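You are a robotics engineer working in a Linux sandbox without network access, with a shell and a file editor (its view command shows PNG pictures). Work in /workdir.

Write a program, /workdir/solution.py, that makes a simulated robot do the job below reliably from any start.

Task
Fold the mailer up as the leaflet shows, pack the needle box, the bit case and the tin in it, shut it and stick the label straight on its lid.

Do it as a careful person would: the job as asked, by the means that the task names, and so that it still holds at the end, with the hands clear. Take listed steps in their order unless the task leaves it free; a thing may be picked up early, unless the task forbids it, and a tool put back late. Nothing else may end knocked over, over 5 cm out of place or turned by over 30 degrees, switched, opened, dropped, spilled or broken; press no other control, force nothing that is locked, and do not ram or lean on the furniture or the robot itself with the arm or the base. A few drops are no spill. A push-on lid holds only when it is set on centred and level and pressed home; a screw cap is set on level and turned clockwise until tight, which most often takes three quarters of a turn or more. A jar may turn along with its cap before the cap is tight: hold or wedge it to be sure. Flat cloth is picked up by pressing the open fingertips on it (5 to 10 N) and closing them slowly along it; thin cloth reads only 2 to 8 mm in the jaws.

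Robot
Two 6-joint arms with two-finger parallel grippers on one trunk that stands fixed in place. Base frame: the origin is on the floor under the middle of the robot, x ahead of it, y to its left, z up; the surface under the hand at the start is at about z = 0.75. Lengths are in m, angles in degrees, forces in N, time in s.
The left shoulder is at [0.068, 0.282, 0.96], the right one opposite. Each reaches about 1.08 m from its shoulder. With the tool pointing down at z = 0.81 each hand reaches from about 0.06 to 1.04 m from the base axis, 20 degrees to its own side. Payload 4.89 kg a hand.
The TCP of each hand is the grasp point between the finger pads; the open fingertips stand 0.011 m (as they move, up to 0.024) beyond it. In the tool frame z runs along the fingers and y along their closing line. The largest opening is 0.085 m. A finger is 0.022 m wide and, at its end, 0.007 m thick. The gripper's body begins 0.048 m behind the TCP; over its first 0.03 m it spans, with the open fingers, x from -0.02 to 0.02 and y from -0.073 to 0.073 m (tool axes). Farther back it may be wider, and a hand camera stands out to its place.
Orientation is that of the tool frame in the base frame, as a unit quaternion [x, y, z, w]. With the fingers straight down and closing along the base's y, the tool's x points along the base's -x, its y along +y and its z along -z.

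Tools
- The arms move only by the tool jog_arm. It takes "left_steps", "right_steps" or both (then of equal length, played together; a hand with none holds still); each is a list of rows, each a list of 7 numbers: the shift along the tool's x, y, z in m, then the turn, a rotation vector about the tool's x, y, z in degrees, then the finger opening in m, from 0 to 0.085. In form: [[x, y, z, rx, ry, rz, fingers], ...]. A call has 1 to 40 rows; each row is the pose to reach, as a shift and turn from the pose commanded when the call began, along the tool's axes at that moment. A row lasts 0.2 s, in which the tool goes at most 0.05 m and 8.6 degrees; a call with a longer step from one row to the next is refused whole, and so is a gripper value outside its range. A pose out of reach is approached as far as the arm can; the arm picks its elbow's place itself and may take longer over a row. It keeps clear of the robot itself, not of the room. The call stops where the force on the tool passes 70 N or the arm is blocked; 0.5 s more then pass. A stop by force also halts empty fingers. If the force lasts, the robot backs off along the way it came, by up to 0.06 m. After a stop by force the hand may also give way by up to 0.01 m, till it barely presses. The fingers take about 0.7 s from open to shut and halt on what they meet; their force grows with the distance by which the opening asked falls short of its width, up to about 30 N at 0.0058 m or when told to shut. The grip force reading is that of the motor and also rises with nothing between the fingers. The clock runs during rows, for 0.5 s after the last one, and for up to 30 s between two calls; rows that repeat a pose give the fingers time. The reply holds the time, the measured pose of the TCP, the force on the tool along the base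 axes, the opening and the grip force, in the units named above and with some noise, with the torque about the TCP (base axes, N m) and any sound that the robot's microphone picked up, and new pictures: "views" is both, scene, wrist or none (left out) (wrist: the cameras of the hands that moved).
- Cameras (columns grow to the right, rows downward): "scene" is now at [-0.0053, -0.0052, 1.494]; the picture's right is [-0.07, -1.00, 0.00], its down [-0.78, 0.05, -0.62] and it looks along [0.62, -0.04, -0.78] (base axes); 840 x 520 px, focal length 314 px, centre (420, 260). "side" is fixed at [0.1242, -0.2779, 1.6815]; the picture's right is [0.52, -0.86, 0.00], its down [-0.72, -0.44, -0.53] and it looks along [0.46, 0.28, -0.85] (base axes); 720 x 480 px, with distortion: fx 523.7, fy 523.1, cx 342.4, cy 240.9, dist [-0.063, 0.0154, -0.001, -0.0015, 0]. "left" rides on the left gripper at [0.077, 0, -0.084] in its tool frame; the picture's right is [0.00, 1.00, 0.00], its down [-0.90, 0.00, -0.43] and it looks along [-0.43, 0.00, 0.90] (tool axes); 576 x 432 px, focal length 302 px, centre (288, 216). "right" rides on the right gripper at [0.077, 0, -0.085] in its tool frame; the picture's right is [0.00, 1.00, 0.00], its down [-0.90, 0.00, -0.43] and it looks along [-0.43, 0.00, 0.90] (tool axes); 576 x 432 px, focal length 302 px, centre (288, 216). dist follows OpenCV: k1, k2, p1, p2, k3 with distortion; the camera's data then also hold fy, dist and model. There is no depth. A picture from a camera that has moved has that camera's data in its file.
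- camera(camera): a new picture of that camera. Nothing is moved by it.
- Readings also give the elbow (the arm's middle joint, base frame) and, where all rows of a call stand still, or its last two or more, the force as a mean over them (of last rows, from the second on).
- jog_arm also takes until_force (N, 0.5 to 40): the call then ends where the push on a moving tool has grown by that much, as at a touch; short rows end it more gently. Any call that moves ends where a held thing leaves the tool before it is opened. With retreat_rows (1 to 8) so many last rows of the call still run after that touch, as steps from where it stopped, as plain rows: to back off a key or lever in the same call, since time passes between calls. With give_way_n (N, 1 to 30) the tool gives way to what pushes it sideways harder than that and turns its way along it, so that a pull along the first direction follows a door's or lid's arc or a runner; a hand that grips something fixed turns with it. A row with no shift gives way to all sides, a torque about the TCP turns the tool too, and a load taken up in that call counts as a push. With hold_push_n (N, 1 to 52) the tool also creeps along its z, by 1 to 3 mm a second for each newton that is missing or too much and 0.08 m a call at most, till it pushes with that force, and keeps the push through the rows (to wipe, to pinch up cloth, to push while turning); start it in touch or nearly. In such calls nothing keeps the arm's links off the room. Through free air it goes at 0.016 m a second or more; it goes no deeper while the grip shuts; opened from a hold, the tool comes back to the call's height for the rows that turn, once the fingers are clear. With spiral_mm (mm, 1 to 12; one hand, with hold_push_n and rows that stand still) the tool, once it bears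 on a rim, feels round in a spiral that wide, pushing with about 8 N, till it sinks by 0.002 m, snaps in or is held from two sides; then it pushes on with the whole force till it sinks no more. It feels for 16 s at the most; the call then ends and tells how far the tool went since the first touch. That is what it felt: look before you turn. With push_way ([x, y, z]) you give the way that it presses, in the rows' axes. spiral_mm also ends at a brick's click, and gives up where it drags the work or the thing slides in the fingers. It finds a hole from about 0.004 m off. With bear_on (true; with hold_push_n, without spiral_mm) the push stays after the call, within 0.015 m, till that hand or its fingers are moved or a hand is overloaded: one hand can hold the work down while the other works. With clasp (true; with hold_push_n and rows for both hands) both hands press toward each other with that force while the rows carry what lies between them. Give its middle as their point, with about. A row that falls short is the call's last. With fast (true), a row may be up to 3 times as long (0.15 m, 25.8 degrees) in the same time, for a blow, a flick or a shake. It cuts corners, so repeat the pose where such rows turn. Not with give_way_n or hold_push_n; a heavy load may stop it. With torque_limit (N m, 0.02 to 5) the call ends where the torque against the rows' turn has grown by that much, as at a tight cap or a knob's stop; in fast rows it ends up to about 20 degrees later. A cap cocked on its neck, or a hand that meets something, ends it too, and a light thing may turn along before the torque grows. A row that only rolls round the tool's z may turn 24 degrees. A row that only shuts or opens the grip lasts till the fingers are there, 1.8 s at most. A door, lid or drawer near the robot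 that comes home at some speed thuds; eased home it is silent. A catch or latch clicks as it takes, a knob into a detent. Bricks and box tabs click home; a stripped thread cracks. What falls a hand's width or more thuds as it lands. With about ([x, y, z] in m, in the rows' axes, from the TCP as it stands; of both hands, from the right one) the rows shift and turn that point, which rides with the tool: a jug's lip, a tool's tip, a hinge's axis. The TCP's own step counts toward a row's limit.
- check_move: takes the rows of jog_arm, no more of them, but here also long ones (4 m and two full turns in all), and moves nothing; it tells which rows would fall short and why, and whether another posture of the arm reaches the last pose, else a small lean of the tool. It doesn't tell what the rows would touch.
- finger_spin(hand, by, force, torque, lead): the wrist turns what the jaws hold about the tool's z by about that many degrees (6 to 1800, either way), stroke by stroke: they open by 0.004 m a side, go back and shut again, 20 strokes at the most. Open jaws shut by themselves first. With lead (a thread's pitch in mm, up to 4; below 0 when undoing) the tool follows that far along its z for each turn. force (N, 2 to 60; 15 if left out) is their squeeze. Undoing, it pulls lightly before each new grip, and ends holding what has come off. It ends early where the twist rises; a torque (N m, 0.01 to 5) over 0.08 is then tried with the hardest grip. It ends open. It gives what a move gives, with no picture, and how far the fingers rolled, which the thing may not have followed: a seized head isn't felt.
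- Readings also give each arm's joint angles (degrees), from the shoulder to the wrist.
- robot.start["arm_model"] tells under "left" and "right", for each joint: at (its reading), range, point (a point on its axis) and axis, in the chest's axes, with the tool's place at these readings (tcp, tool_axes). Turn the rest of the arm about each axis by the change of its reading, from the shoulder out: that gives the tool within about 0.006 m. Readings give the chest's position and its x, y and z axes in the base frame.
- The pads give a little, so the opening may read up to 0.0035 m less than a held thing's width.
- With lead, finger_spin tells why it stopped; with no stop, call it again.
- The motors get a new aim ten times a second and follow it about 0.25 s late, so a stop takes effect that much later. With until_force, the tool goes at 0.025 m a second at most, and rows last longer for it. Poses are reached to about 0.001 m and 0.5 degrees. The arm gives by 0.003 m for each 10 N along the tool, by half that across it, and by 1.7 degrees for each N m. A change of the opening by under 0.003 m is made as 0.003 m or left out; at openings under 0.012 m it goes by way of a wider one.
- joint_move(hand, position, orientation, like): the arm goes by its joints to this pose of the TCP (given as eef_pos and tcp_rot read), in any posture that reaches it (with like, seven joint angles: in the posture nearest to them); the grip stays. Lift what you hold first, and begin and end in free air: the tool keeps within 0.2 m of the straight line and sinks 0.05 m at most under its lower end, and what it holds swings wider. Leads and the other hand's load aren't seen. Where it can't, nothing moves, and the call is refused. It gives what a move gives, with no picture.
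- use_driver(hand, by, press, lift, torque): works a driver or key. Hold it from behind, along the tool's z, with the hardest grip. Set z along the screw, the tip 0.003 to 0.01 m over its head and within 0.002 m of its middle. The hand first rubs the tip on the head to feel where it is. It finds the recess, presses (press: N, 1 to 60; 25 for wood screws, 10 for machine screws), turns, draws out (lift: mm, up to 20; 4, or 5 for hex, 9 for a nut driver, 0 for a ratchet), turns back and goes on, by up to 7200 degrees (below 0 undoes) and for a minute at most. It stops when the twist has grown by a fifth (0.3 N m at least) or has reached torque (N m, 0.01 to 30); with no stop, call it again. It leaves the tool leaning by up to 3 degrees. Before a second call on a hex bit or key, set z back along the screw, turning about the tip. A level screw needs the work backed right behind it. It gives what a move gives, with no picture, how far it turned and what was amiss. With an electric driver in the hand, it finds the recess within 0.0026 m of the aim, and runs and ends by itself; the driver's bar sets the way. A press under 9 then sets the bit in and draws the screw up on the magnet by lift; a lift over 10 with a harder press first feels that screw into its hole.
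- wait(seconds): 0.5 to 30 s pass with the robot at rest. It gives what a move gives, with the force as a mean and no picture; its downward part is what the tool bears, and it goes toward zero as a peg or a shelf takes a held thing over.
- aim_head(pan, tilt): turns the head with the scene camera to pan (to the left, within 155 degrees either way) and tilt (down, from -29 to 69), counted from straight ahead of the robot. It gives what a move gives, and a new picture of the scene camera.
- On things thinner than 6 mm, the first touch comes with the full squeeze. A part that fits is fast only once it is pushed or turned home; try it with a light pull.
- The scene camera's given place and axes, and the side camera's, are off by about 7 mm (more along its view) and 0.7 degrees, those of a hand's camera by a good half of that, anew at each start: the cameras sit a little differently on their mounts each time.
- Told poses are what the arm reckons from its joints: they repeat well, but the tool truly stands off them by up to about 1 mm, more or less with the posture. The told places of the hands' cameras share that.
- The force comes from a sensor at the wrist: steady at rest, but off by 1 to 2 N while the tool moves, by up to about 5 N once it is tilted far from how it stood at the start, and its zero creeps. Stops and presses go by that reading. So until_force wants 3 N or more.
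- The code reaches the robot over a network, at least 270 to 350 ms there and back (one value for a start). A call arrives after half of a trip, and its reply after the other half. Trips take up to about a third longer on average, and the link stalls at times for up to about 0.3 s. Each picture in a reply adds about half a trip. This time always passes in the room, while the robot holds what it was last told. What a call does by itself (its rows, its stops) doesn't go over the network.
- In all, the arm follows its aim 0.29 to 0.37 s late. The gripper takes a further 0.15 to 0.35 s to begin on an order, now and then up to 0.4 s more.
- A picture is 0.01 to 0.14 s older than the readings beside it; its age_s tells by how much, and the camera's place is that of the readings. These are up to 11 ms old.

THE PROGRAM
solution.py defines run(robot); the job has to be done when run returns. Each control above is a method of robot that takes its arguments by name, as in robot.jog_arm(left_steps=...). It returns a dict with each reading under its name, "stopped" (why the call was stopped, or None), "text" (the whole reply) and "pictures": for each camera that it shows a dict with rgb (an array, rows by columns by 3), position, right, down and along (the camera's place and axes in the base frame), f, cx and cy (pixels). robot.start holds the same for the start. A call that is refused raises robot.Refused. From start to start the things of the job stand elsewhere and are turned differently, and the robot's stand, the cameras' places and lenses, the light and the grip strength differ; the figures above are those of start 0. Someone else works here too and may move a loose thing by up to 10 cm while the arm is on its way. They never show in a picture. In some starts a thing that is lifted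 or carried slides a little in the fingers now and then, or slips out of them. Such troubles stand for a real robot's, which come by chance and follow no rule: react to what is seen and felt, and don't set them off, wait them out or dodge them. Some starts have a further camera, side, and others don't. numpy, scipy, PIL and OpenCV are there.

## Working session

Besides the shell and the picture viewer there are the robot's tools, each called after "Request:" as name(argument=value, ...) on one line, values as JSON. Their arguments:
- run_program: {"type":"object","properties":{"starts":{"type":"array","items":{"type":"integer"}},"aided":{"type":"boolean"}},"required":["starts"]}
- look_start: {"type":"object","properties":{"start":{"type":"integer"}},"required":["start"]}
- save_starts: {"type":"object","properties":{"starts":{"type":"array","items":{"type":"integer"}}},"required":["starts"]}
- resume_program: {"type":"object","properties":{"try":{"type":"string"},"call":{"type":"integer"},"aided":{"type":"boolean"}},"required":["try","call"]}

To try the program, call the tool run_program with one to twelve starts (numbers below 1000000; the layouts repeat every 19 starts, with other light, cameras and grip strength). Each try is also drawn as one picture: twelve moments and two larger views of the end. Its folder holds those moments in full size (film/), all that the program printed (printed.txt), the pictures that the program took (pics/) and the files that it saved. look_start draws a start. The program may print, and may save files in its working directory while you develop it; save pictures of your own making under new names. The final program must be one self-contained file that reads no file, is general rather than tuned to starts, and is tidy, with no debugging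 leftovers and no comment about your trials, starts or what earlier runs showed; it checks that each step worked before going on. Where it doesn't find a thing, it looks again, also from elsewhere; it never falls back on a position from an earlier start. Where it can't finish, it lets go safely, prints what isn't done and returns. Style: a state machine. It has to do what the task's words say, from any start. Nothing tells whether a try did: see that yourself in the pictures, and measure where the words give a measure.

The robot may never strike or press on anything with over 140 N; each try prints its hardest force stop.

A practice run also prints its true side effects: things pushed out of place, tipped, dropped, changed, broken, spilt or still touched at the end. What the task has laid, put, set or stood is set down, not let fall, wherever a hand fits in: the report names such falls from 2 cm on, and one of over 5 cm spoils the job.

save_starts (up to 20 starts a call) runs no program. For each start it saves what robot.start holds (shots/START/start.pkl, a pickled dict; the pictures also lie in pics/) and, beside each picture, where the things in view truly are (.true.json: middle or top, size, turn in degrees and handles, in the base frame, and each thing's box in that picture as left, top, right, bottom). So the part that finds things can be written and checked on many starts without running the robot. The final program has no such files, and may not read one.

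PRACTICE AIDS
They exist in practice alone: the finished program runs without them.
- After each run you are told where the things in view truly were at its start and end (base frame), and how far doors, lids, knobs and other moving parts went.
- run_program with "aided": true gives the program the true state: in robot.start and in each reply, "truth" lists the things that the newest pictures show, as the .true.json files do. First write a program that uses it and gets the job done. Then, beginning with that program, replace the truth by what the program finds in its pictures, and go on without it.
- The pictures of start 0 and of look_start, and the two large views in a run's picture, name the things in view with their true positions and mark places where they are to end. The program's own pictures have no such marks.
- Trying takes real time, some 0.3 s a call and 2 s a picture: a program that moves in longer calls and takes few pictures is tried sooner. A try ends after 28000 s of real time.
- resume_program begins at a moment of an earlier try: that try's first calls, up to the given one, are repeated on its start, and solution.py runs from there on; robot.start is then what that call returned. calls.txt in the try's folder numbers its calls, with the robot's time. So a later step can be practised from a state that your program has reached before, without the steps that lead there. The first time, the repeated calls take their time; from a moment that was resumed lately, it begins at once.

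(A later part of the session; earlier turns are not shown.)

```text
truly, at the start (base frame, m): mailer middle [0.494, 0.116, 0.752], turned -78.0 degrees; needle box middle [0.751, 0.43, 0.759], turned -173.0 degrees; mailer inside top [0.498, 0.117, 0.753], turned -78.0 degrees; bit case middle [0.56, 0.533, 0.758], turned -155.0 degrees; tin middle [0.462, 0.463, 0.758], turned -170.0 degrees; label middle [0.594, -0.172, 0.826], turned -122.0 degrees; mailer right back ear middle [0.604, 0.018, 0.752], turned to -0.0 degrees (shut 90.0, open 0.0); mailer right outer wall middle [0.522, -0.014, 0.752], turned to 0.0 degrees (shut 90.0, open 0.0); mailer back wall middle [0.581, 0.134, 0.752], turned to 0.0 degrees (shut 90.0, open 0.0); mailer right wall top middle [0.53, -0.05, 0.752], turned to -0.0 degrees (shut 90.0, open 0.0); mailer right lid wing middle [0.688, 0.043, 0.751], turned to 0.0 degrees (shut 90.0, open 0.0); mailer right inner wall middle [0.537, -0.086, 0.752], turned to -0.0 degrees (shut 90.0, open 0.0); mailer right front ear middle [0.434, -0.018, 0.752], turned to 0.0 degrees (shut 90.0, open 0.0); mailer lid middle [0.665, 0.152, 0.751], turned to 0.0 degrees (shut 90.0, open 0.0); mailer front wall middle [0.409, 0.098, 0.752], turned to -0.0 degrees (shut 90.0, open 0.0); mailer left back ear middle [0.554, 0.25, 0.751], turned to -0.0 degrees (shut 90.0, open 0.0)
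truly, at the end (base frame, m): mailer middle [0.517, 0.172, 0.751], turned -90.0 degrees; needle box middle [0.521, 0.224, 0.762], turned -180.0 degrees; mailer inside top [0.521, 0.172, 0.753], turned -90.0 degrees; bit case middle [0.52, 0.114, 0.761], turned -177.0 degrees; tin middle [0.518, 0.166, 0.761], turned -169.0 degrees; label middle [0.517, 0.15, 0.819], turned -91.0 degrees; mailer left wall top middle [0.518, 0.267, 0.82], turned to 88.0 degrees (shut 90.0, open 0.0); mailer right wall top middle [0.517, 0.077, 0.82], turned to 85.4 degrees (shut 90.0, open 0.0); mailer left front ear middle [0.487, 0.267, 0.784], turned to 89.5 degrees (shut 90.0, open 0.0); mailer left outer wall middle [0.518, 0.27, 0.786], turned to 89.6 degrees (shut 90.0, open 0.0); mailer right front ear middle [0.486, 0.077, 0.784], turned to 89.9 degrees (shut 90.0, open 0.0); mailer right outer wall middle [0.517, 0.073, 0.786], turned to 89.6 degrees (shut 90.0, open 0.0); mailer left lid wing middle [0.52, 0.257, 0.792], turned to 93.8 degrees (shut 90.0, open 0.0); mailer left inner wall middle [0.518, 0.263, 0.786], turned to 91.4 degrees (shut 90.0, open 0.0); mailer right lid wing middle [0.518, 0.086, 0.792], turned to 92.3 degrees (shut 90.0, open 0.0); mailer right inner wall middle [0.517, 0.08, 0.787], turned to 94.0 degrees (shut 90.0, open 0.0)
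truly, parts that move: mailer right back ear turns from 90 (shut) to 0 (open) degrees: -0 at the start, -13.3 to 157.5 on the way, 89.5 at the end; mailer right outer wall turns from 90 (shut) to 0 (open) degrees: 0 at the start, -0.1 to 90.4 on the way, 89.6 at the end; mailer back wall turns from 90 (shut) to 0 (open) degrees: 0 at the start, -0.1 to 148.3 on the way, 91 at the end; mailer right wall top turns from 90 (shut) to 0 (open) degrees: -0 at the start, -3.2 to 87 on the way, 85.4 at the end; mailer right lid wing turns from 90 (shut) to 0 (open) degrees: 0 at the start, 0 to 160.1 on the way, 92.3 at the end; mailer right inner wall turns from 90 (shut) to 0 (open) degrees: -0 at the start, -0.1 to 125.6 on the way, 94 at the end; mailer right front ear turns from 90 (shut) to 0 (open) degrees: 0 at the start, -32.5 to 163.1 on the way, 89.9 at the end; mailer lid turns from 90 (shut) to 0 (open) degrees: 0 at the start, -2.4 to 91.5 on the way, 91.5 at the end
left undone: None

start 24: the program ran to its end; ended at 805 s after 432 calls; force stops 0; side effects: none; picture: runs/034_start24/film.png
truly, at the start (base frame, m): mailer middle [0.612, 0.031, 0.752], turned -99.0 degrees; needle box middle [0.771, 0.245, 0.759], turned -131.0 degrees; mailer inside top [0.616, 0.03, 0.753], turned -99.0 degrees; bit case middle [0.559, 0.278, 0.758], turned -16.0 degrees; tin middle [0.497, 0.196, 0.758], turned 141.0 degrees; label middle [0.511, -0.314, 0.826], turned -120.0 degrees; mailer left inner wall middle [0.643, 0.235, 0.752], turned to -0.0 degrees (shut 90.0, open 0.0); mailer left wall top middle [0.638, 0.199, 0.752], turned to -0.0 degrees (shut 90.0, open 0.0); mailer right wall top middle [0.586, -0.137, 0.752], turned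 to -0.0 degrees (shut 90.0, open 0.0); mailer right inner wall middle [0.58, -0.173, 0.752], turned to -0.0 degrees (shut 90.0, open 0.0); mailer right back ear middle [0.679, -0.1, 0.752], turned to -0.0 degrees (shut 90.0, open 0.0); mailer right outer wall middle [0.592, -0.1, 0.752], turned to 0.0 degrees (shut 90.0, open 0.0); mailer left outer wall middle [0.632, 0.162, 0.752], turned to 0.0 degrees (shut 90.0, open 0.0); mailer left front ear middle [0.544, 0.162, 0.752], turned to 0.0 degrees (shut 90.0, open 0.0); label feeder middle [0.564, -0.344, 0.787], turned -120.0 degrees; mailer right lid wing middle [0.767, -0.107, 0.751], turned to 0.0 degrees (shut 90.0, open 0.0)
truly, at the end (base frame, m): mailer middle [0.559, 0.146, 0.751], turned -96.0 degrees; needle box middle [0.564, 0.194, 0.762], turned 177.0 degrees; mailer inside top [0.563, 0.146, 0.753], turned -96.0 degrees; bit case middle [0.555, 0.088, 0.761], turned -5.0 degrees; tin middle [0.673, 0.59, 0.758], turned 141.0 degrees; label middle [0.511, -0.314, 0.826], turned -120.0 degrees; mailer right lid wing middle [0.601, 0.029, 0.872], turned to 0.7 degrees (shut 90.0, open 0.0); mailer right wall top middle [0.548, 0.052, 0.819], turned to 93.3 degrees (shut 90.0, open 0.0); mailer left lid wing middle [0.627, 0.252, 0.872], turned to 0.3 degrees (shut 90.0, open 0.0); mailer right front ear middle [0.518, 0.055, 0.784], turned to 89.5 degrees (shut 90.0, open 0.0); mailer right outer wall middle [0.548, 0.048, 0.786], turned to 89.6 degrees (shut 90.0, open 0.0); mailer left wall top middle [0.57, 0.241, 0.82], turned to 88.1 degrees (shut 90.0, open 0.0); mailer right inner wall middle [0.549, 0.056, 0.786], turned to 86.1 degrees (shut 90.0, open 0.0); mailer right back ear middle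 [0.578, 0.048, 0.784], turned to 89.5 degrees (shut 90.0, open 0.0); mailer left front ear middle [0.54, 0.244, 0.784], turned to 89.5 degrees (shut 90.0, open 0.0); mailer left outer wall middle [0.57, 0.244, 0.786], turned to 89.6 degrees (shut 90.0, open 0.0)
truly, parts that move: mailer left inner wall turns from 90 (shut) to 0 (open) degrees: -0 at the start, -0 to 126.2 on the way, 91.3 at the end; mailer left wall top turns from 90 (shut) to 0 (open) degrees: -0 at the start, -2.9 to 89.3 on the way, 88.1 at the end; mailer right wall top turns from 90 (shut) to 0 (open) degrees: -0 at the start, -3.1 to 94.8 on the way, 93.3 at the end; mailer right inner wall turns from 90 (shut) to 0 (open) degrees: -0 at the start, -0 to 125.8 on the way, 86.1 at the end; mailer right back ear turns from 90 (shut) to 0 (open) degrees: -0 at the start, -13.2 to 158.2 on the way, 89.5 at the end; mailer right outer wall turns from 90 (shut) to 0 (open) degrees: 0 at the start, -0.1 to 90.4 on the way, 89.6 at the end; mailer left outer wall turns from 90 (shut) to 0 (open) degrees: 0 at the start, 0 to 90.4 on the way, 89.6 at the end; mailer left front ear turns from 90 (shut) to 0 (open) degrees: 0 at the start, -27.8 to 159.2 on the way, 89.5 at the end
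left undone: bits

start 30: the program ran to its end; ended at 136 s after 78 calls; force stops 0; side effects: none; picture: runs/034_start30/film.png
truly, at the start (base frame, m): mailer middle [0.503, -0.057, 0.752], turned -122.0 degrees; needle box middle [0.415, 0.369, 0.759], turned -131.0 degrees; mailer inside top [0.506, -0.059, 0.753], turned -122.0 degrees; bit case middle [0.386, 0.151, 0.758], turned -16.0 degrees; tin middle [0.46, 0.23, 0.758], turned 163.0 degrees; label middle [0.509, -0.379, 0.826], turned -123.0 degrees; mailer back wall middle [0.578, -0.104, 0.752], turned to 0.0 degrees (shut 90.0, open 0.0); mailer lid middle [0.651, -0.149, 0.751], turned to 0.0 degrees (shut 90.0, open 0.0); mailer right back ear middle [0.513, -0.204, 0.752], turned to -0.0 degrees (shut 90.0, open 0.0); mailer left inner wall middle [0.612, 0.118, 0.752], turned to -0.0 degrees (shut 90.0, open 0.0); mailer right lid wing middle [0.591, -0.245, 0.751], turned to 0.0 degrees (shut 90.0, open 0.0); mailer left wall top middle [0.592, 0.087, 0.752], turned to -0.0 degrees (shut 90.0, open 0.0); mailer tuck flap middle [0.721, -0.193, 0.751], turned to 0.0 degrees (shut 90.0, open 0.0); mailer right outer wall middle [0.433, -0.17, 0.752], turned to 0.0 degrees (shut 90.0, open 0.0); mailer left front ear middle [0.492, 0.089, 0.752], turned to 0.0 degrees (shut 90.0, open 0.0); mailer left back ear middle [0.639, -0.002, 0.752], turned to -0.0 degrees (shut 90.0, open 0.0)
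truly, at the end (base frame, m): mailer middle [0.503, -0.057, 0.752], turned -122.0 degrees; needle box middle [0.42, 0.53, 0.759], turned -180.0 degrees; mailer inside top [0.506, -0.059, 0.753], turned -122.0 degrees; bit case middle [0.412, 0.192, 0.758], turned -11.0 degrees; tin middle [0.453, 0.229, 0.758], turned 166.0 degrees; label middle [0.509, -0.379, 0.826], turned -123.0 degrees; mailer left inner wall middle [0.612, 0.118, 0.752], turned to -0.0 degrees (shut 90.0, open 0.0); mailer right inner wall middle [0.394, -0.233, 0.752], turned to -0.0 degrees (shut 90.0, open 0.0); mailer left wall top middle [0.592, 0.087, 0.752], turned to -0.0 degrees (shut 90.0, open 0.0); mailer right wall top middle [0.413, -0.202, 0.752], turned to -0.0 degrees (shut 90.0, open 0.0); mailer left outer wall middle [0.573, 0.055, 0.752], turned to 0.0 degrees (shut 90.0, open 0.0); mailer right outer wall middle [0.433, -0.17, 0.752], turned to 0.0 degrees (shut 90.0, open 0.0); mailer left front ear middle [0.492, 0.089, 0.752], turned to 0.0 degrees (shut 90.0, open 0.0); mailer right front ear middle [0.366, -0.112, 0.752], turned to 0.0 degrees (shut 90.0, open 0.0); mailer left back ear middle [0.639, -0.002, 0.752], turned to -0.0 degrees (shut 90.0, open 0.0); mailer right back ear middle [0.513, -0.204, 0.752], turned to -0.0 degrees (shut 90.0, open 0.0)
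truly, parts that move: mailer back wall turns from 90 (shut) to 0 (open) degrees: 0 at the start, 0 to 0 on the way, 0 at the end; mailer lid turns from 90 (shut) to 0 (open) degrees: 0 at the start, 0 to 0 on the way, 0 at the end; mailer right back ear turns from 90 (shut) to 0 (open) degrees: -0 at the start, -0 to -0 on the way, -0 at the end; mailer left inner wall turns from 90 (shut) to 0 (open) degrees: -0 at the start, -0 to -0 on the way, -0 at the end; mailer right lid wing turns from 90 (shut) to 0 (open) degrees: 0 at the start, 0 to 0 on the way, 0 at the end; mailer left wall top turns from 90 (shut) to 0 (open) degrees: -0 at the start, -0 to -0 on the way, -0 at the end; mailer tuck flap turns from 90 (shut) to 0 (open) degrees: 0 at the start, 0 to 0 on the way, 0 at the end; mailer right outer wall turns from 90 (shut) to 0 (open) degrees: 0 at the start, 0 to 0 on the way, 0 at the end
left undone: clear

start 22: the program ran to its end; ended at 1068 s after 565 calls; force stops 0; side effects: none; picture: runs/034_start22/film.png
truly, at the start (base frame, m): mailer middle [0.621, 0.134, 0.752], turned -99.0 degrees; needle box middle [0.652, 0.552, 0.759], turned 135.0 degrees; mailer inside top [0.625, 0.133, 0.753], turned -99.0 degrees; bit case middle [0.777, 0.343, 0.758], turned 103.0 degrees; tin middle [0.84, 0.45, 0.758], turned 55.0 degrees; label middle [0.716, -0.269, 0.826], turned -68.0 degrees; mailer left inner wall middle [0.654, 0.338, 0.752], turned to -0.0 degrees (shut 90.0, open 0.0); mailer left wall top middle [0.648, 0.302, 0.752], turned to -0.0 degrees (shut 90.0, open 0.0); mailer right inner wall middle [0.588, -0.07, 0.752], turned to -0.0 degrees (shut 90.0, open 0.0); mailer left outer wall middle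 [0.642, 0.265, 0.752], turned to 0.0 degrees (shut 90.0, open 0.0); mailer right wall top middle [0.594, -0.034, 0.752], turned to -0.0 degrees (shut 90.0, open 0.0); mailer left front ear middle [0.554, 0.265, 0.752], turned to 0.0 degrees (shut 90.0, open 0.0); mailer right outer wall middle [0.6, 0.003, 0.752], turned to 0.0 degrees (shut 90.0, open 0.0); mailer right front ear middle [0.516, 0.031, 0.752], turned to 0.0 degrees (shut 90.0, open 0.0); mailer left back ear middle [0.725, 0.237, 0.752], turned to -0.0 degrees (shut 90.0, open 0.0); mailer right back ear middle [0.687, 0.003, 0.752], turned to -0.0 degrees (shut 90.0, open 0.0)
truly, at the end (base frame, m): mailer middle [0.618, 0.127, 0.751], turned -99.0 degrees; needle box middle [0.629, 0.179, 0.762], turned 171.0 degrees; mailer inside top [0.622, 0.126, 0.753], turned -99.0 degrees; bit case middle [0.612, 0.069, 0.761], turned 174.0 degrees; tin middle [0.616, 0.121, 0.761], turned -3.0 degrees; label middle [0.615, 0.106, 0.819], turned -99.0 degrees; mailer left wall top middle [0.633, 0.221, 0.82], turned to 88.5 degrees (shut 90.0, open 0.0); mailer right wall top middle [0.603, 0.033, 0.82], turned to 84.3 degrees (shut 90.0, open 0.0); mailer left front ear middle [0.603, 0.225, 0.784], turned to 89.5 degrees (shut 90.0, open 0.0); mailer right front ear middle [0.573, 0.038, 0.784], turned to 89.8 degrees (shut 90.0, open 0.0); mailer right outer wall middle [0.602, 0.029, 0.786], turned to 89.6 degrees (shut 90.0, open 0.0); mailer left outer wall middle [0.634, 0.224, 0.786], turned to 89.6 degrees (shut 90.0, open 0.0); mailer left lid wing middle [0.633, 0.211, 0.792], turned to 92.9 degrees (shut 90.0, open 0.0); mailer right inner wall middle [0.603, 0.036, 0.787], turned to 95.0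 degrees (shut 90.0, open 0.0); mailer right lid wing middle [0.606, 0.042, 0.792], turned to 93.3 degrees (shut 90.0, open 0.0); mailer left inner wall middle [0.633, 0.217, 0.786], turned to 90.9 degrees (shut 90.0, open 0.0)
truly, parts that move: mailer left inner wall turns from 90 (shut) to 0 (open) degrees: -0 at the start, -0 to 126.4 on the way, 90.9 at the end; mailer left wall top turns from 90 (shut) to 0 (open) degrees: -0 at the start, -3 to 90.2 on the way, 88.5 at the end; mailer right inner wall turns from 90 (shut) to 0 (open) degrees: -0 at the start, -0.1 to 124.9 on the way, 95 at the end; mailer left outer wall turns from 90 (shut) to 0 (open) degrees: 0 at the start, 0 to 90.4 on the way, 89.6 at the end; mailer right wall top turns from 90 (shut) to 0 (open) degrees: -0 at the start, -3.1 to 85.9 on the way, 84.3 at the end; mailer left front ear turns from 90 (shut) to 0 (open) degrees: 0 at the start, -27.8 to 163.4 on the way, 89.5 at the end; mailer right outer wall turns from 90 (shut) to 0 (open) degrees: 0 at the start, -0.1 to 90.4 on the way, 89.6 at the end; mailer right front ear turns from 90 (shut) to 0 (open) degrees: 0 at the start, -34.4 to 162.7 on the way, 89.8 at the end
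left undone: None

start 19: the program ran to its end; ended at 1089 s after 546 calls; force stops 0; side effects: none; picture: runs/034_start19/film.png
truly, at the start (base frame, m): mailer middle [0.626, -0.102, 0.752], turned -77.0 degrees; needle box middle [0.702, 0.174, 0.759], turned -54.0 degrees; mailer inside top [0.63, -0.101, 0.753], turned -77.0 degrees; bit case middle [0.508, 0.332, 0.758], turned 22.0 degrees; tin middle [0.532, 0.216, 0.758], turned -138.0 degrees; label middle [0.501, -0.419, 0.826], turned -123.0 degrees; mailer right outer wall middle [0.655, -0.231, 0.752], turned to 0.0 degrees (shut 90.0, open 0.0); mailer right wall top middle [0.664, -0.268, 0.752], turned to -0.0 degrees (shut 90.0, open 0.0); mailer right front ear middle [0.568, -0.237, 0.752], turned to 0.0 degrees (shut 90.0, open 0.0); mailer right inner wall middle [0.672, -0.304, 0.752], turned to -0.0 degrees (shut 90.0, open 0.0); mailer right back ear middle [0.737, -0.199, 0.752], turned to -0.0 degrees (shut 90.0, open 0.0); mailer front wall middle [0.541, -0.121, 0.752], turned to -0.0 degrees (shut 90.0, open 0.0); mailer back wall middle [0.712, -0.083, 0.752], turned to 0.0 degrees (shut 90.0, open 0.0); label feeder middle [0.552, -0.453, 0.787], turned -123.0 degrees; mailer right lid wing middle [0.821, -0.173, 0.751], turned to 0.0 degrees (shut 90.0, open 0.0); mailer lid middle [0.796, -0.064, 0.751], turned to 0.0 degrees (shut 90.0, open 0.0)
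truly, at the end (base frame, m): mailer middle [0.563, 0.12, 0.751], turned -96.0 degrees; needle box middle [0.571, 0.173, 0.762], turned -5.0 degrees; mailer inside top [0.567, 0.12, 0.753], turned -96.0 degrees; bit case middle [0.561, 0.063, 0.761], turned -4.0 degrees; tin middle [0.562, 0.116, 0.761], turned -142.0 degrees; label middle [0.561, 0.098, 0.819], turned -96.0 degrees; mailer right wall top middle [0.553, 0.025, 0.82], turned to 86.5 degrees (shut 90.0, open 0.0); mailer left wall top middle [0.573, 0.215, 0.82], turned to 86.6 degrees (shut 90.0, open 0.0); mailer left front ear middle [0.543, 0.218, 0.784], turned to 89.5 degrees (shut 90.0, open 0.0); mailer right front ear middle [0.523, 0.029, 0.784], turned to 89.8 degrees (shut 90.0, open 0.0); mailer right outer wall middle [0.553, 0.022, 0.786], turned to 89.6 degrees (shut 90.0, open 0.0); mailer left outer wall middle [0.574, 0.218, 0.786], turned to 89.6 degrees (shut 90.0, open 0.0); mailer left lid wing middle [0.574, 0.205, 0.792], turned to 92.6 degrees (shut 90.0, open 0.0); mailer right lid wing middle [0.556, 0.035, 0.792], turned to 93.8 degrees (shut 90.0, open 0.0); mailer right inner wall middle [0.554, 0.029, 0.786], turned to 92.9 degrees (shut 90.0, open 0.0); mailer left inner wall middle [0.573, 0.211, 0.786], turned to 92.8 degrees (shut 90.0, open 0.0)
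truly, parts that move: mailer right outer wall turns from 90 (shut) to 0 (open) degrees: 0 at the start, -0.1 to 90.4 on the way, 89.6 at the end; mailer right wall top turns from 90 (shut) to 0 (open) degrees: -0 at the start, -3.1 to 88.2 on the way, 86.5 at the end; mailer right front ear turns from 90 (shut) to 0 (open) degrees: 0 at the start, -34.3 to 162 on the way, 89.8 at the end; mailer right inner wall turns from 90 (shut) to 0 (open) degrees: -0 at the start, -0.1 to 126.4 on the way, 92.9 at the end; mailer right back ear turns from 90 (shut) to 0 (open) degrees: -0 at the start, -12.9 to 156.6 on the way, 89.5 at the end; mailer front wall turns from 90 (shut) to 0 (open) degrees: -0 at the start, -0.2 to 148 on the way, 89.3 at the end; mailer back wall turns from 90 (shut) to 0 (open) degrees: 0 at the start, -0.2 to 147.7 on the way, 91 at the end; mailer right lid wing turns from 90 (shut) to 0 (open) degrees: 0 at the start, 0 to 162.6 on the way, 93.8 at the end
left undone: None

start 23: the program ran to its end; ended at 1018 s after 560 calls; force stops 0; side effects: none; picture: runs/034_start23/film.png
truly, at the start (base frame, m): mailer middle [0.556, -0.055, 0.752], turned -92.0 degrees; needle box middle [0.53, 0.261, 0.759], turned 130.0 degrees; mailer inside top [0.56, -0.055, 0.753], turned -92.0 degrees; bit case middle [0.663, 0.202, 0.758], turned 38.0 degrees; tin middle [0.766, 0.273, 0.758], turned 42.0 degrees; label middle [0.564, -0.394, 0.826], turned -69.0 degrees; mailer right back ear middle [0.638, -0.177, 0.752], turned to -0.0 degrees (shut 90.0, open 0.0); mailer right outer wall middle [0.551, -0.187, 0.752], turned to 0.0 degrees (shut 90.0, open 0.0); mailer right wall top middle [0.549, -0.225, 0.752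], turned to -0.0 degrees (shut 90.0, open 0.0); mailer right inner wall middle [0.548, -0.261, 0.752], turned to -0.0 degrees (shut 90.0, open 0.0); mailer right lid wing middle [0.725, -0.174, 0.751], turned to 0.0 degrees (shut 90.0, open 0.0); label feeder middle [0.621, -0.372, 0.787], turned -69.0 degrees; mailer back wall middle [0.644, -0.058, 0.752], turned to 0.0 degrees (shut 90.0, open 0.0); mailer right front ear middle [0.465, -0.17, 0.752], turned to 0.0 degrees (shut 90.0, open 0.0); mailer lid middle [0.73, -0.062, 0.751], turned to 0.0 degrees (shut 90.0, open 0.0); mailer front wall middle [0.468, -0.052, 0.752], turned to -0.0 degrees (shut 90.0, open 0.0)
truly, at the end (base frame, m): mailer middle [0.516, 0.118, 0.751], turned -95.0 degrees; needle box middle [0.523, 0.172, 0.762], turned 176.0 degrees; mailer inside top [0.52, 0.118, 0.753], turned -95.0 degrees; bit case middle [0.519, 0.06, 0.761], turned -2.0 degrees; tin middle [0.515, 0.114, 0.761], turned 36.0 degrees; label middle [0.513, 0.098, 0.819], turned -94.0 degrees; mailer left wall top middle [0.523, 0.213, 0.82], turned to 87.5 degrees (shut 90.0, open 0.0); mailer right wall top middle [0.508, 0.023, 0.82], turned to 86.0 degrees (shut 90.0, open 0.0); mailer left front ear middle [0.493, 0.215, 0.784], turned to 89.5 degrees (shut 90.0, open 0.0); mailer left outer wall middle [0.524, 0.216, 0.786], turned to 89.6 degrees (shut 90.0, open 0.0); mailer right front ear middle [0.478, 0.026, 0.784], turned to 89.7 degrees (shut 90.0, open 0.0); mailer right outer wall middle [0.508, 0.02, 0.786], turned to 89.6 degrees (shut 90.0, open 0.0); mailer left lid wing middle [0.524, 0.204, 0.792], turned to 92.7 degrees (shut 90.0, open 0.0); mailer left inner wall middle [0.523, 0.209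, 0.786], turned to 91.9 degrees (shut 90.0, open 0.0); mailer right lid wing middle [0.511, 0.033, 0.792], turned to 93.1 degrees (shut 90.0, open 0.0); mailer right inner wall middle [0.509, 0.027, 0.787], turned to 93.4 degrees (shut 90.0, open 0.0)
truly, parts that move: mailer right back ear turns from 90 (shut) to 0 (open) degrees: -0 at the start, -13.1 to 157.3 on the way, 89.5 at the end; mailer right outer wall turns from 90 (shut) to 0 (open) degrees: 0 at the start, -0.1 to 90.5 on the way, 89.6 at the end; mailer right wall top turns from 90 (shut) to 0 (open) degrees: -0 at the start, -3 to 87.7 on the way, 86 at the end; mailer right inner wall turns from 90 (shut) to 0 (open) degrees: -0 at the start, -0.2 to 127.7 on the way, 93.4 at the end; mailer right lid wing turns from 90 (shut) to 0 (open) degrees: 0 at the start, 0 to 162.3 on the way, 93.1 at the end; mailer back wall turns from 90 (shut) to 0 (open) degrees: 0 at the start, -0.1 to 147.8 on the way, 91 at the end; mailer right front ear turns from 90 (shut) to 0 (open) degrees: 0 at the start, -34.4 to 161.1 on the way, 89.7 at the end; mailer lid turns from 90 (shut) to 0 (open) degrees: 0 at the start, -2.4 to 91.5 on the way, 91.5 at the end
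left undone: None

start 25: the program ran to its end; ended at 1059 s after 563 calls; force stops 0; side effects: none; picture: runs/034_start25/film.png
truly, at the start (base frame, m): mailer middle [0.7, 0.072, 0.752], turned -71.0 degrees; needle box middle [0.631, 0.359, 0.759], turned 14.0 degrees; mailer inside top [0.704, 0.073, 0.753], turned -71.0 degrees; bit case middle [0.724, 0.461, 0.758], turned -26.0 degrees; tin middle [0.496, 0.189, 0.758], turned 137.0 degrees; label middle [0.731, -0.329, 0.826], turned -80.0 degrees; mailer left inner wall middle [0.635, 0.268, 0.752], turned to -0.0 degrees (shut 90.0, open 0.0); mailer right front ear middle [0.656, -0.068, 0.752], turned to 0.0 degrees (shut 90.0, open 0.0); mailer left wall top middle [0.646, 0.233, 0.752], turned to -0.0 degrees (shut 90.0, open 0.0); mailer front wall middle [0.617, 0.044, 0.752], turned to -0.0 degrees (shut 90.0, open 0.0); mailer right outer wall middle [0.743, -0.054, 0.752], turned to 0.0 degrees (shut 90.0, open 0.0); mailer right wall top middle [0.754, -0.089, 0.752], turned to -0.0 degrees (shut 90.0, open 0.0); mailer left outer wall middle [0.658, 0.198, 0.752], turned to 0.0 degrees (shut 90.0, open 0.0); mailer right inner wall middle [0.766, -0.124, 0.752], turned to -0.0 degrees (shut 90.0, open 0.0); mailer left front ear middle [0.58, 0.157, 0.752], turned to 0.0 degrees (shut 90.0, open 0.0); mailer left back ear middle [0.745, 0.212, 0.752], turned to -0.0 degrees (shut 90.0, open 0.0)
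truly, at the end (base frame, m): mailer middle [0.628, 0.124, 0.751], turned -88.0 degrees; needle box middle [0.626, 0.178, 0.762], turned 3.0 degrees; mailer inside top [0.632, 0.124, 0.753], turned -88.0 degrees; bit case middle [0.632, 0.066, 0.761], turned 3.0 degrees; tin middle [0.627, 0.119, 0.761], turned 149.0 degrees; label middle [0.628, 0.105, 0.819], turned -88.0 degrees; mailer left wall top middle [0.624, 0.219, 0.82], turned to 87.3 degrees (shut 90.0, open 0.0); mailer right wall top middle [0.631, 0.029, 0.82], turned to 81.9 degrees (shut 90.0, open 0.0); mailer left front ear middle [0.594, 0.218, 0.784], turned to 89.5 degrees (shut 90.0, open 0.0); mailer right front ear middle [0.601, 0.028, 0.784], turned to 89.6 degrees (shut 90.0, open 0.0); mailer left outer wall middle [0.624, 0.222, 0.786], turned to 89.6 degrees (shut 90.0, open 0.0); mailer right outer wall middle [0.631, 0.025, 0.786], turned to 89.7 degrees (shut 90.0, open 0.0); mailer left lid wing middle [0.626, 0.209, 0.792], turned to 94.1 degrees (shut 90.0, open 0.0); mailer left inner wall middle [0.624, 0.215, 0.786], turned to 92.1 degrees (shut 90.0, open 0.0); mailer right inner wall middle [0.631, 0.032, 0.787], turned to 97.4 degrees (shut 90.0, open 0.0); mailer right lid wing middle [0.633, 0.038, 0.792], turned to 93.9 degrees (shut 90.0, open 0.0)
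truly, parts that move: mailer left inner wall turns from 90 (shut) to 0 (open) degrees: -0 at the start, -0 to 126.3 on the way, 92.1 at the end; mailer right front ear turns from 90 (shut) to 0 (open) degrees: 0 at the start, -33.6 to 161.2 on the way, 89.6 at the end; mailer left wall top turns from 90 (shut) to 0 (open) degrees: -0 at the start, -2.9 to 89.6 on the way, 87.3 at the end; mailer front wall turns from 90 (shut) to 0 (open) degrees: -0 at the start, -0 to 148.5 on the way, 89.3 at the end; mailer right outer wall turns from 90 (shut) to 0 (open) degrees: 0 at the start, -0.1 to 90.4 on the way, 89.7 at the end; mailer right wall top turns from 90 (shut) to 0 (open) degrees: -0 at the start, -3 to 83.5 on the way, 81.9 at the end; mailer left outer wall turns from 90 (shut) to 0 (open) degrees: 0 at the start, -0.1 to 90.5 on the way, 89.6 at the end; mailer right inner wall turns from 90 (shut) to 0 (open) degrees: -0 at the start, -0 to 125.2 on the way, 97.4 at the end
left undone: None

start 26: the program ran to its end; ended at 1086 s after 543 calls; force stops 0; side effects: none; picture: runs/034_start26/film.png
truly, at the start (base frame, m): mailer middle [0.683, -0.043, 0.752], turned -55.0 degrees; needle box middle [0.702, 0.312, 0.759], turned 121.0 degrees; mailer inside top [0.686, -0.041, 0.753], turned -55.0 degrees; bit case middle [0.601, 0.312, 0.758], turned 110.0 degrees; tin middle [0.516, 0.227, 0.758], turned 168.0 degrees; label middle [0.697, -0.46, 0.826], turned -84.0 degrees; mailer right front ear middle [0.68, -0.19, 0.752], turned to 0.0 degrees (shut 90.0, open 0.0); mailer front wall middle [0.611, -0.094, 0.752], turned to -0.0 degrees (shut 90.0, open 0.0); mailer right outer wall middle [0.759, -0.152,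 0.752], turned to 0.0 degrees (shut 90.0, open 0.0); mailer right wall top middle [0.781, -0.182, 0.752], turned to -0.0 degrees (shut 90.0, open 0.0); mailer right inner wall middle [0.802, -0.212, 0.752], turned to -0.0 degrees (shut 90.0, open 0.0); mailer left inner wall middle [0.564, 0.126, 0.752], turned to -0.0 degrees (shut 90.0, open 0.0); mailer left back ear middle [0.685, 0.104, 0.752], turned to -0.0 degrees (shut 90.0, open 0.0); mailer left wall top middle [0.585, 0.096, 0.752], turned to -0.0 degrees (shut 90.0, open 0.0); mailer left lid wing middle [0.761, 0.149, 0.751], turned to 0.0 degrees (shut 90.0, open 0.0); label feeder middle [0.758, -0.454, 0.787], turned -84.0 degrees
truly, at the end (base frame, m): mailer middle [0.575, 0.122, 0.751], turned -93.0 degrees; needle box middle [0.579, 0.174, 0.762], turned 178.0 degrees; mailer inside top [0.579, 0.122, 0.753], turned -93.0 degrees; bit case middle [0.574, 0.064, 0.761], turned 177.0 degrees; tin middle [0.573, 0.117, 0.761], turned 165.0 degrees; label middle [0.575, 0.101, 0.819], turned -93.0 degrees; mailer left wall top middle [0.58, 0.217, 0.82], turned to 88.4 degrees (shut 90.0, open 0.0); mailer right wall top middle [0.57, 0.027, 0.82], turned to 86.0 degrees (shut 90.0, open 0.0); mailer left front ear middle [0.549, 0.219, 0.784], turned to 89.5 degrees (shut 90.0, open 0.0); mailer left outer wall middle [0.58, 0.221, 0.786], turned to 89.6 degrees (shut 90.0, open 0.0); mailer right front ear middle [0.539, 0.029, 0.784], turned to 89.7 degrees (shut 90.0, open 0.0); mailer right outer wall middle [0.57, 0.024, 0.786], turned to 89.6 degrees (shut 90.0, open 0.0); mailer left lid wing middle [0.581, 0.207, 0.792], turned to 93.6 degrees (shut 90.0, open 0.0); mailer left inner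 wall middle [0.58, 0.213, 0.786], turned to 91.0 degrees (shut 90.0, open 0.0); mailer right lid wing middle [0.572, 0.036, 0.792], turned to 92.8 degrees (shut 90.0, open 0.0); mailer right inner wall middle [0.57, 0.031, 0.787], turned to 93.4 degrees (shut 90.0, open 0.0)
truly, parts that move: mailer right front ear turns from 90 (shut) to 0 (open) degrees: 0 at the start, -35.5 to 159.5 on the way, 89.7 at the end; mailer front wall turns from 90 (shut) to 0 (open) degrees: -0 at the start, -0 to 147.7 on the way, 89.4 at the end; mailer right outer wall turns from 90 (shut) to 0 (open) degrees: 0 at the start, -0.1 to 90.5 on the way, 89.6 at the end; mailer right wall top turns from 90 (shut) to 0 (open) degrees: -0 at the start, -3.1 to 87.7 on the way, 86 at the end; mailer right inner wall turns from 90 (shut) to 0 (open) degrees: -0 at the start, -0.1 to 126.6 on the way, 93.4 at the end; mailer left inner wall turns from 90 (shut) to 0 (open) degrees: -0 at the start, -0 to 128 on the way, 91 at the end; mailer left back ear turns from 90 (shut) to 0 (open) degrees: -0 at the start, -34.7 to 158.5 on the way, 89.5 at the end; mailer left wall top turns from 90 (shut) to 0 (open) degrees: -0 at the start, -2.9 to 90.3 on the way, 88.4 at the end
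left undone: None

start 35: the program ran to its end; ended at 1110 s after 581 calls; force stops 2, the hardest at 70 N; side effects: none; picture: runs/034_start35/film.png
truly, at the start (base frame, m): mailer middle [0.54, -0.085, 0.752], turned -95.0 degrees; needle box middle [0.489, 0.248, 0.759], turned -67.0 degrees; mailer inside top [0.544, -0.085, 0.753], turned -95.0 degrees; bit case middle [0.656, 0.175, 0.758], turned 102.0 degrees; tin middle [0.678, 0.311, 0.758], turned 72.0 degrees; label middle [0.654, -0.323, 0.826], turned -89.0 degrees; label feeder middle [0.715, -0.322, 0.787], turned -89.0 degrees; mailer left inner wall middle [0.558, 0.121, 0.752], turned to -0.0 degrees (shut 90.0, open 0.0); mailer right lid wing middle [0.704, -0.212, 0.751], turned to 0.0 degrees (shut 90.0, open 0.0); mailer right back ear middle [0.616, -0.211, 0.752], turned to -0.0 degrees (shut 90.0, open 0.0); mailer left wall top middle [0.555, 0.084, 0.752], turned to -0.0 degrees (shut 90.0, open 0.0); mailer lid middle [0.714, -0.1, 0.751], turned to 0.0 degrees (shut 90.0, open 0.0); mailer back wall middle [0.628, -0.093, 0.752], turned to 0.0 degrees (shut 90.0, open 0.0); mailer left outer wall middle [0.551, 0.047, 0.752], turned to 0.0 degrees (shut 90.0, open 0.0); mailer tuck flap middle [0.796, -0.107, 0.751], turned to 0.0 degrees (shut 90.0, open 0.0); mailer right outer wall middle [0.528, -0.217, 0.752], turned to 0.0 degrees (shut 90.0, open 0.0)
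truly, at the end (base frame, m): mailer middle [0.514, 0.121, 0.751], turned -100.0 degrees; needle box middle [0.528, 0.172, 0.762], turned -9.0 degrees; mailer inside top [0.518, 0.12, 0.753], turned -100.0 degrees; bit case middle [0.508, 0.063, 0.761], turned 172.0 degrees; tin middle [0.514, 0.116, 0.761], turned 63.0 degrees; label middle [0.511, 0.104, 0.819], turned -100.0 degrees; mailer left wall top middle [0.532, 0.215, 0.82], turned to 88.5 degrees (shut 90.0, open 0.0); mailer right wall top middle [0.497, 0.027, 0.82], turned to 86.5 degrees (shut 90.0, open 0.0); mailer left front ear middle [0.502, 0.22, 0.784], turned to 89.5 degrees (shut 90.0, open 0.0); mailer left outer wall middle [0.532, 0.218, 0.786], turned to 89.6 degrees (shut 90.0, open 0.0); mailer right front ear middle [0.468, 0.033, 0.784], turned to 89.7 degrees (shut 90.0, open 0.0); mailer right outer wall middle [0.497, 0.024, 0.786], turned to 89.6 degrees (shut 90.0, open 0.0); mailer left lid wing middle [0.531, 0.204, 0.792], turned to 94.4 degrees (shut 90.0, open 0.0); mailer left inner wall middle [0.531, 0.211, 0.786], turned to 90.9 degrees (shut 90.0, open 0.0); mailer right inner wall middle [0.498, 0.031, 0.786], turned to 92.9 degrees (shut 90.0, open 0.0); mailer right lid wing middle [0.501, 0.037, 0.792], turned to 94.3 degrees (shut 90.0, open 0.0)
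truly, parts that move: mailer left inner wall turns from 90 (shut) to 0 (open) degrees: -0 at the start, -0.2 to 128.5 on the way, 90.9 at the end; mailer right lid wing turns from 90 (shut) to 0 (open) degrees: 0 at the start, 0 to 162.3 on the way, 94.3 at the end; mailer right back ear turns from 90 (shut) to 0 (open) degrees: -0 at the start, -12.2 to 157.9 on the way, 89.5 at the end; mailer left wall top turns from 90 (shut) to 0 (open) degrees: -0 at the start, -2.9 to 90.5 on the way, 88.5 at the end; mailer lid turns from 90 (shut) to 0 (open) degrees: 0 at the start, -2.3 to 91.5 on the way, 91.5 at the end; mailer back wall turns from 90 (shut) to 0 (open) degrees: 0 at the start, -0.2 to 147.3 on the way, 91 at the end; mailer left outer wall turns from 90 (shut) to 0 (open) degrees: 0 at the start, 0 to 90.5 on the way, 89.6 at the end; mailer tuck flap turns from 90 (shut) to 0 (open) degrees: 0 at the start, 0 to 112.5 on the way, 88.1 at the end
left undone: None
```

```bash
cd /workdir; cp -r dev/src backup/src_034; for s in 32 20 33 36 24 30 22 19 23 25 26 35; do echo "== $s"; grep -h "^Could\|caught\|flap over\|gauge flap" runs/034_start$s/log.txt | cut -c1-135; done
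```

```text
== 32
[114|72] caught r[155,72,0] F[0,0,0] g0
Could not slide the blank to a free place: the fingertips are not down in the notches
[148|91] caught r[161,72,0] F[-1,1,0] g0 M[3,2,-1]
[156|95] caught r[154,69,0] F[-4,0,4] g0 M[-1,4,-1]
[164|99] caught r[155,69,0] F[-2,0,1] g0 M[0,3,0]
[172|103] caught r[154,69,0] F[-3,2,4] g0
[179|107] caught r[156,69,0] F[-2,1,1] g0
[187|111] caught r[153,68,0] F[-2,1,3] g0
[215|131] caught r[155,-69,0] F[-2,0,1] g0
[223|135] caught r[155,-70,0] F[-3,2,4] g0 M[3,0,-1]
Could not slide the blank to a free place: the fingertips are not down in the notches
Could not slide the blank to a free place: stopped in row 1 (left hand): the force on the tool changed by as much as was asked; the com
[274|167] caught r[159,-73,0] F[-1,2,2] g0
[973|530] flap over l[0,11,217] F[-3,-2,6] g0 TF=50 L=-3
[986|534] flap over l[0,-7,158] F[-1,0,3] g0 M[-2,1,0] TF=28 L=36
[996|543] gauge flap 60
Could not shut the lid: the lid does not stay shut
Could not shut the lid: the lid does not stay shut
Could not shut the lid: the lid does not stay shut
Could not shut the lid: the lid does not stay shut
== 20
Could not move the things out of the way: stopped in row 1 (left hand): the held thing left the tool; the commanded pose is now the mea
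[117|71] caught r[161,75,0] F[0,-1,0] g0
Could not slide the blank to a free place: stopped in row 5 (left hand): the force on the tool passed its limit at 70 N (the readings a
[146|89] caught r[159,75,0] F[-1,-1,0] g0
[154|93] caught r[156,69,0] F[-2,-1,3] g0 M[3,-4,0]
Could not slide the blank to a free place: stopped in row 3 (left hand): the force on the tool passed its limit at 70 N (the readings a
[183|111] caught r[155,-69,0] F[-2,0,3] g0 M[3,0,-1]
[192|115] caught r[154,-70,-1] F[-1,0,1] g0
Could not slide the blank to a free place: stopped in row 21 (right hand): the force on the tool passed its limit at 70 N (the readings
[967|486] flap over l[-1,11,218] F[-1,-2,8] g0 TF=50
[979|490] flap over l[-1,-7,158] F[2,-1,5] g0 TF=107 L=7 BW=90
[990|499] gauge flap 60
== 33
Could not move the things out of the way: stopped in row 1 (left hand): the held thing left the tool; the commanded pose is now the mea
[146|90] caught r[154,68,0] F[-1,-1,2] g0
[153|94] caught r[153,69,0] F[-2,0,4] g0 M[3,-1,1]
[161|98] caught r[154,69,0] F[-1,-1,1] g0 M[2,3,0]
Could not slide the blank to a free place: stopped in row 21 (right hand): the force on the tool passed its limit at 70 N (the readings
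[191|116] caught r[156,-71,0] F[-2,-1,2] g0
[199|120] caught r[154,-68,0] F[-1,1,1] g0
[209|124] caught r[155,-69,-1] F[1,-3,4] g0 M[2,0,2]
[926|490] flap over l[0,10,217] F[0,-2,7] g0 TF=50
[937|494] flap over l[0,-8,157] F[1,-2,4] g0 TF=28 L=37 BW=91
[948|503] gauge flap 60
Could not shut the lid: the lid does not stay shut
Could not shut the lid: the lid does not stay shut
Could not shut the lid: the lid does not stay shut
Could not shut the lid: the lid does not stay shut
== 36
[114|73] caught r[157,-74,0] F[0,0,0] g0
[123|77] caught r[153,-69,0] F[0,0,4] g0 M[3,1,0]
Could not slide the blank to a free place: the fingertips are not down in the notches
[156|96] caught r[161,-73,0] F[0,1,1] g0
[165|100] caught r[153,-70,0] F[0,0,0] g0 M[-1,0,-1]
[908|464] flap over l[0,11,217] F[0,-2,6] g0 TF=48 L=-2
[919|468] flap over l[0,-7,158] F[0,-1,4] g0 TF=106 L=6
[932|477] gauge flap 60
== 24
[115|73] caught r[157,-71,0] F[-1,0,1] g0
Could not pack the bit case: the bit case is not in the box
Could not pack the bit case: the left hand does not get to its place
Could not pack the bit case: stopped in row 1 (left hand): the force on the tool changed by as much as was asked; the commanded pose no
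Could not pack the bit case: the left hand does not get to its place
== 30
Could not move the things out of the way: stopped in row 5 (left hand): the held thing left the tool; the commanded pose is now the mea
Could not move the things out of the way: stopped in row 2 (left hand): the held thing left the tool; the commanded pose is now the mea
Could not move the things out of the way: stopped in row 2 (left hand): the held thing left the tool; the commanded pose is now the mea
Could not move the things out of the way: stopped in row 1 (left hand): the force on the tool changed by as much as was asked; the comm
== 22
[91|56] caught r[154,68,0] F[0,0,1] g0
Could not raise the front wall: the panel is not between the jaws
Could not pack the tin: stopped in row 6 (left hand): the held thing left the tool; the commanded pose is now the measured one
[876|461] flap over l[0,11,219] F[-2,-1,7] g0 TF=47
[888|465] flap over l[0,-8,159] F[0,0,4] g0 M[-1,1,1] TF=105 L=6
[900|474] gauge flap 60
== 19
[887|442] flap over l[-1,10,217] F[0,-2,5] g0 TF=50 L=-2
[898|446] flap over l[-1,-7,158] F[-1,-1,3] g0 TF=106 L=7
[911|455] gauge flap 60
== 23
[110|72] caught r[160,-75,0] F[0,0,0] g0
Could not slide the blank to a free place: the fingertips are not down in the notches
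[140|91] caught r[161,-75,-1] F[-1,1,1] g0
[835|458] flap over l[0,10,218] F[-1,-2,7] g0 TF=46
[847|462] flap over l[0,-9,159] F[1,-1,3] g0 TF=105 L=6 BW=90
[857|471] gauge flap 60
== 25
[115|72] caught r[157,-74,0] F[0,0,1] g0
Could not slide the blank to a free place: the fingertips are not down in the notches
[146|91] caught r[160,-73,0] F[0,0,0] g0
[872|460] flap over l[1,10,219] F[0,-1,8] g0 TF=46
[883|464] flap over l[1,-8,159] F[0,0,4] g0 M[-1,2,1] TF=105 L=7
[894|473] gauge flap 60
== 26
[883|439] flap over l[-1,10,218] F[1,-2,8] g0 TF=48
[895|443] flap over l[0,-8,159] F[1,-1,4] g0 TF=105 L=7
[906|452] gauge flap 60
== 35
[121|75] caught r[158,-74,0] F[0,0,7] g0
[130|79] caught r[153,-70,0] F[-3,0,5] g0
[138|83] caught r[155,-69,0] F[-1,-1,1] g0
Could not slide the blank to a free place: the fingertips are not down in the notches
[168|102] caught r[161,-75,0] F[0,0,1] g0
[177|106] caught r[153,-69,0] F[-2,-1,3] g0
[185|110] caught r[155,-69,0] F[-1,0,1] g0 M[1,1,-1]
[193|114] caught r[154,-69,0] F[2,0,2] g0 M[3,-1,0]
[915|478] flap over l[0,10,217] F[0,-3,8] g0 TF=50 L=-2
[927|482] flap over l[0,-7,158] F[1,-2,4] g0 TF=106 L=7
[939|491] gauge flap 60
```

```bash
cd /workdir && sed -n '/STATE square/,/STATE front wall/p' runs/034_start35/log.txt | grep -v sight | cut -c1-250; grep -n "STOP" runs/034_start35/log.txt | cut -c1-200 | head; sed -n '70,84p' runs/034_start35/calls.txt | cut -c1-300; echo; sed -n '/STATE square/,/STATE front wall/p' runs/034_start20/log.txt | grep -v sight | cut -c1-200
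```

```text
[105|63] STATE square
[119|73] to slide l[-161,74,-1] F[0,-1,3] g0
[121|75] caught r[158,-74,0] F[0,0,7] g0
[127|77] to slide l[-153,69,-1] F[4,0,4] g0 M[0,1,-1]
[130|79] caught r[153,-70,0] F[-3,0,5] g0
[135|81] to slide l[-152,69,-1] F[6,1,7] g0
[138|83] caught r[155,-69,0] F[-1,-1,1] g0
[143|85] to slide l[-152,69,0] F[4,0,5] g0 M[2,0,-1]
Could not slide the blank to a free place: the fingertips are not down in the notches
[143|86] trouble l[-152,69,0] F[4,0,5] g0 M[2,0,-1]
[151|90] STATE square
[166|100] to slide l[-162,76,-1] F[-1,-1,7] g0
[168|102] caught r[161,-75,0] F[0,0,1] g0
[174|104] to slide l[-152,69,-1] F[4,0,5] g0
[177|106] caught r[153,-69,0] F[-2,-1,3] g0
[182|108] to slide l[-151,70,0] F[5,-1,7] g0 M[0,1,-1]
[185|110] caught r[155,-69,0] F[-1,0,1] g0 M[1,1,-1]
[190|112] to slide l[-150,69,0] F[7,0,10] g0 M[2,1,-1]
[193|114] caught r[154,-69,0] F[2,0,2] g0 M[3,-1,0]
[199|116] to slide l[-152,71,0] F[4,0,4] g0
[201|118] slid r[155,-67,0] F[8,3,10] g0 M[5,3,-1]
[206|124] STATE front wall
55:[268|148] wall over r[110,-35,24] F[-1,0,2] g3 M[-1,5,-1] RFE=-35 ROW=4 RBE=4 FW=147 LFE=-25 STOP:stopped in row 1 (left hand): the held thing left the tool; the comman
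64:[346|179] wall over l[-111,36,24] F[1,0,6] g3 M[0,-5,-1] LBE=-34 LOW=4 BW=147 STOP:stopped in row 1 (right hand): the held thing left the tool; the comma
76:[444|230] sight 0.98 err 0.7 -0.4 0.0 STOP:stopped in row 1 (right hand): the held thing left the tool; the comma
117:[708|358] sight 0.89 err 0.3 -0.9 -0.2 STOP:stopped in row 1 (right hand): the held thing left the tool; the comma
157:[939|491] sight 0.83 err 0.4 -0.6 -0.1 STOP:stopped in row 1 (right hand): the held thing left the tool; the comma
164:[974|508] flap in l[0,-17,120] F[-1,-5,4] g30 TF=112 L=47 STOP:stopped in row 17 (left hand): the held thing left the tool; the comma
167:[1008|522] sight 0.91 err 0.5 -0.7 0.0 LWT=89 STOP:stopped in row 1 (right hand): the held thing left the tool; the comma
70 115.2 s jog_arm
71 115.6 s camera
72 117.7 s jog_arm
73 119.3 s jog_arm
74 119.8 s camera
75 121.3 s jog_arm
76 121.7 s camera
77 127.0 s jog_arm
78 127.4 s camera
79 129.5 s jog_arm
80 129.8 s camera
81 135.2 s jog_arm
82 135.6 s camera
83 137.6 s jog_arm
84 138.0 s camera

[100|59] STATE square
[115|69] to slide l[-160,-76,0] F[0,-1,3] g0
[117|71] caught r[161,75,0] F[0,-1,0] g0
Could not slide the blank to a free place: stopped in row 5 (left hand): the force on the tool passed its limit at 70 N (the readings are from after the stop); the commanded pose is now the measured o
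[120|73] trouble l[-152,-95,0] F[0,-1,3] g0 M[0,-26,0] STOP:stopped in row 5 (left hand): the force on the tool passed its limit a
[127|77] STATE square
[143|87] to slide l[-161,-76,0] F[0,-1,5] g0
[146|89] caught r[159,75,0] F[-1,-1,0] g0
[151|91] to slide l[-154,-70,0] F[5,0,5] g0 M[0,-2,1]
[154|93] caught r[156,69,0] F[-2,-1,3] g0 M[3,-4,0]
Could not slide the blank to a free place: stopped in row 3 (left hand): the force on the tool passed its limit at 70 N (the readings are from after the stop); the commanded pose is now the measured o
[156|95] trouble l[-134,-52,0] F[1,2,2] g0 M[25,3,-4] STOP:stopped in row 3 (left hand): the force on the tool passed its limit a
[164|99] STATE square
[181|109] to slide l[-162,75,0] F[0,-2,6] g0
[183|111] caught r[155,-69,0] F[-2,0,3] g0 M[3,0,-1]
[189|113] to slide l[-150,69,0] F[8,0,10] g0 M[1,0,-1]
[192|115] caught r[154,-70,-1] F[-1,0,1] g0
Could not slide the blank to a free place: stopped in row 21 (right hand): the force on the tool passed its limit at 70 N (the readings are from after the stop); the commanded pose is now the measured
[198|117] trouble l[-148,70,0] F[0,0,0] g0 M[2,0,-1] STOP:stopped in row 21 (right hand): the force on the tool passed its limit
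[205|121] STATE square
[214|127] STATE front wall
```

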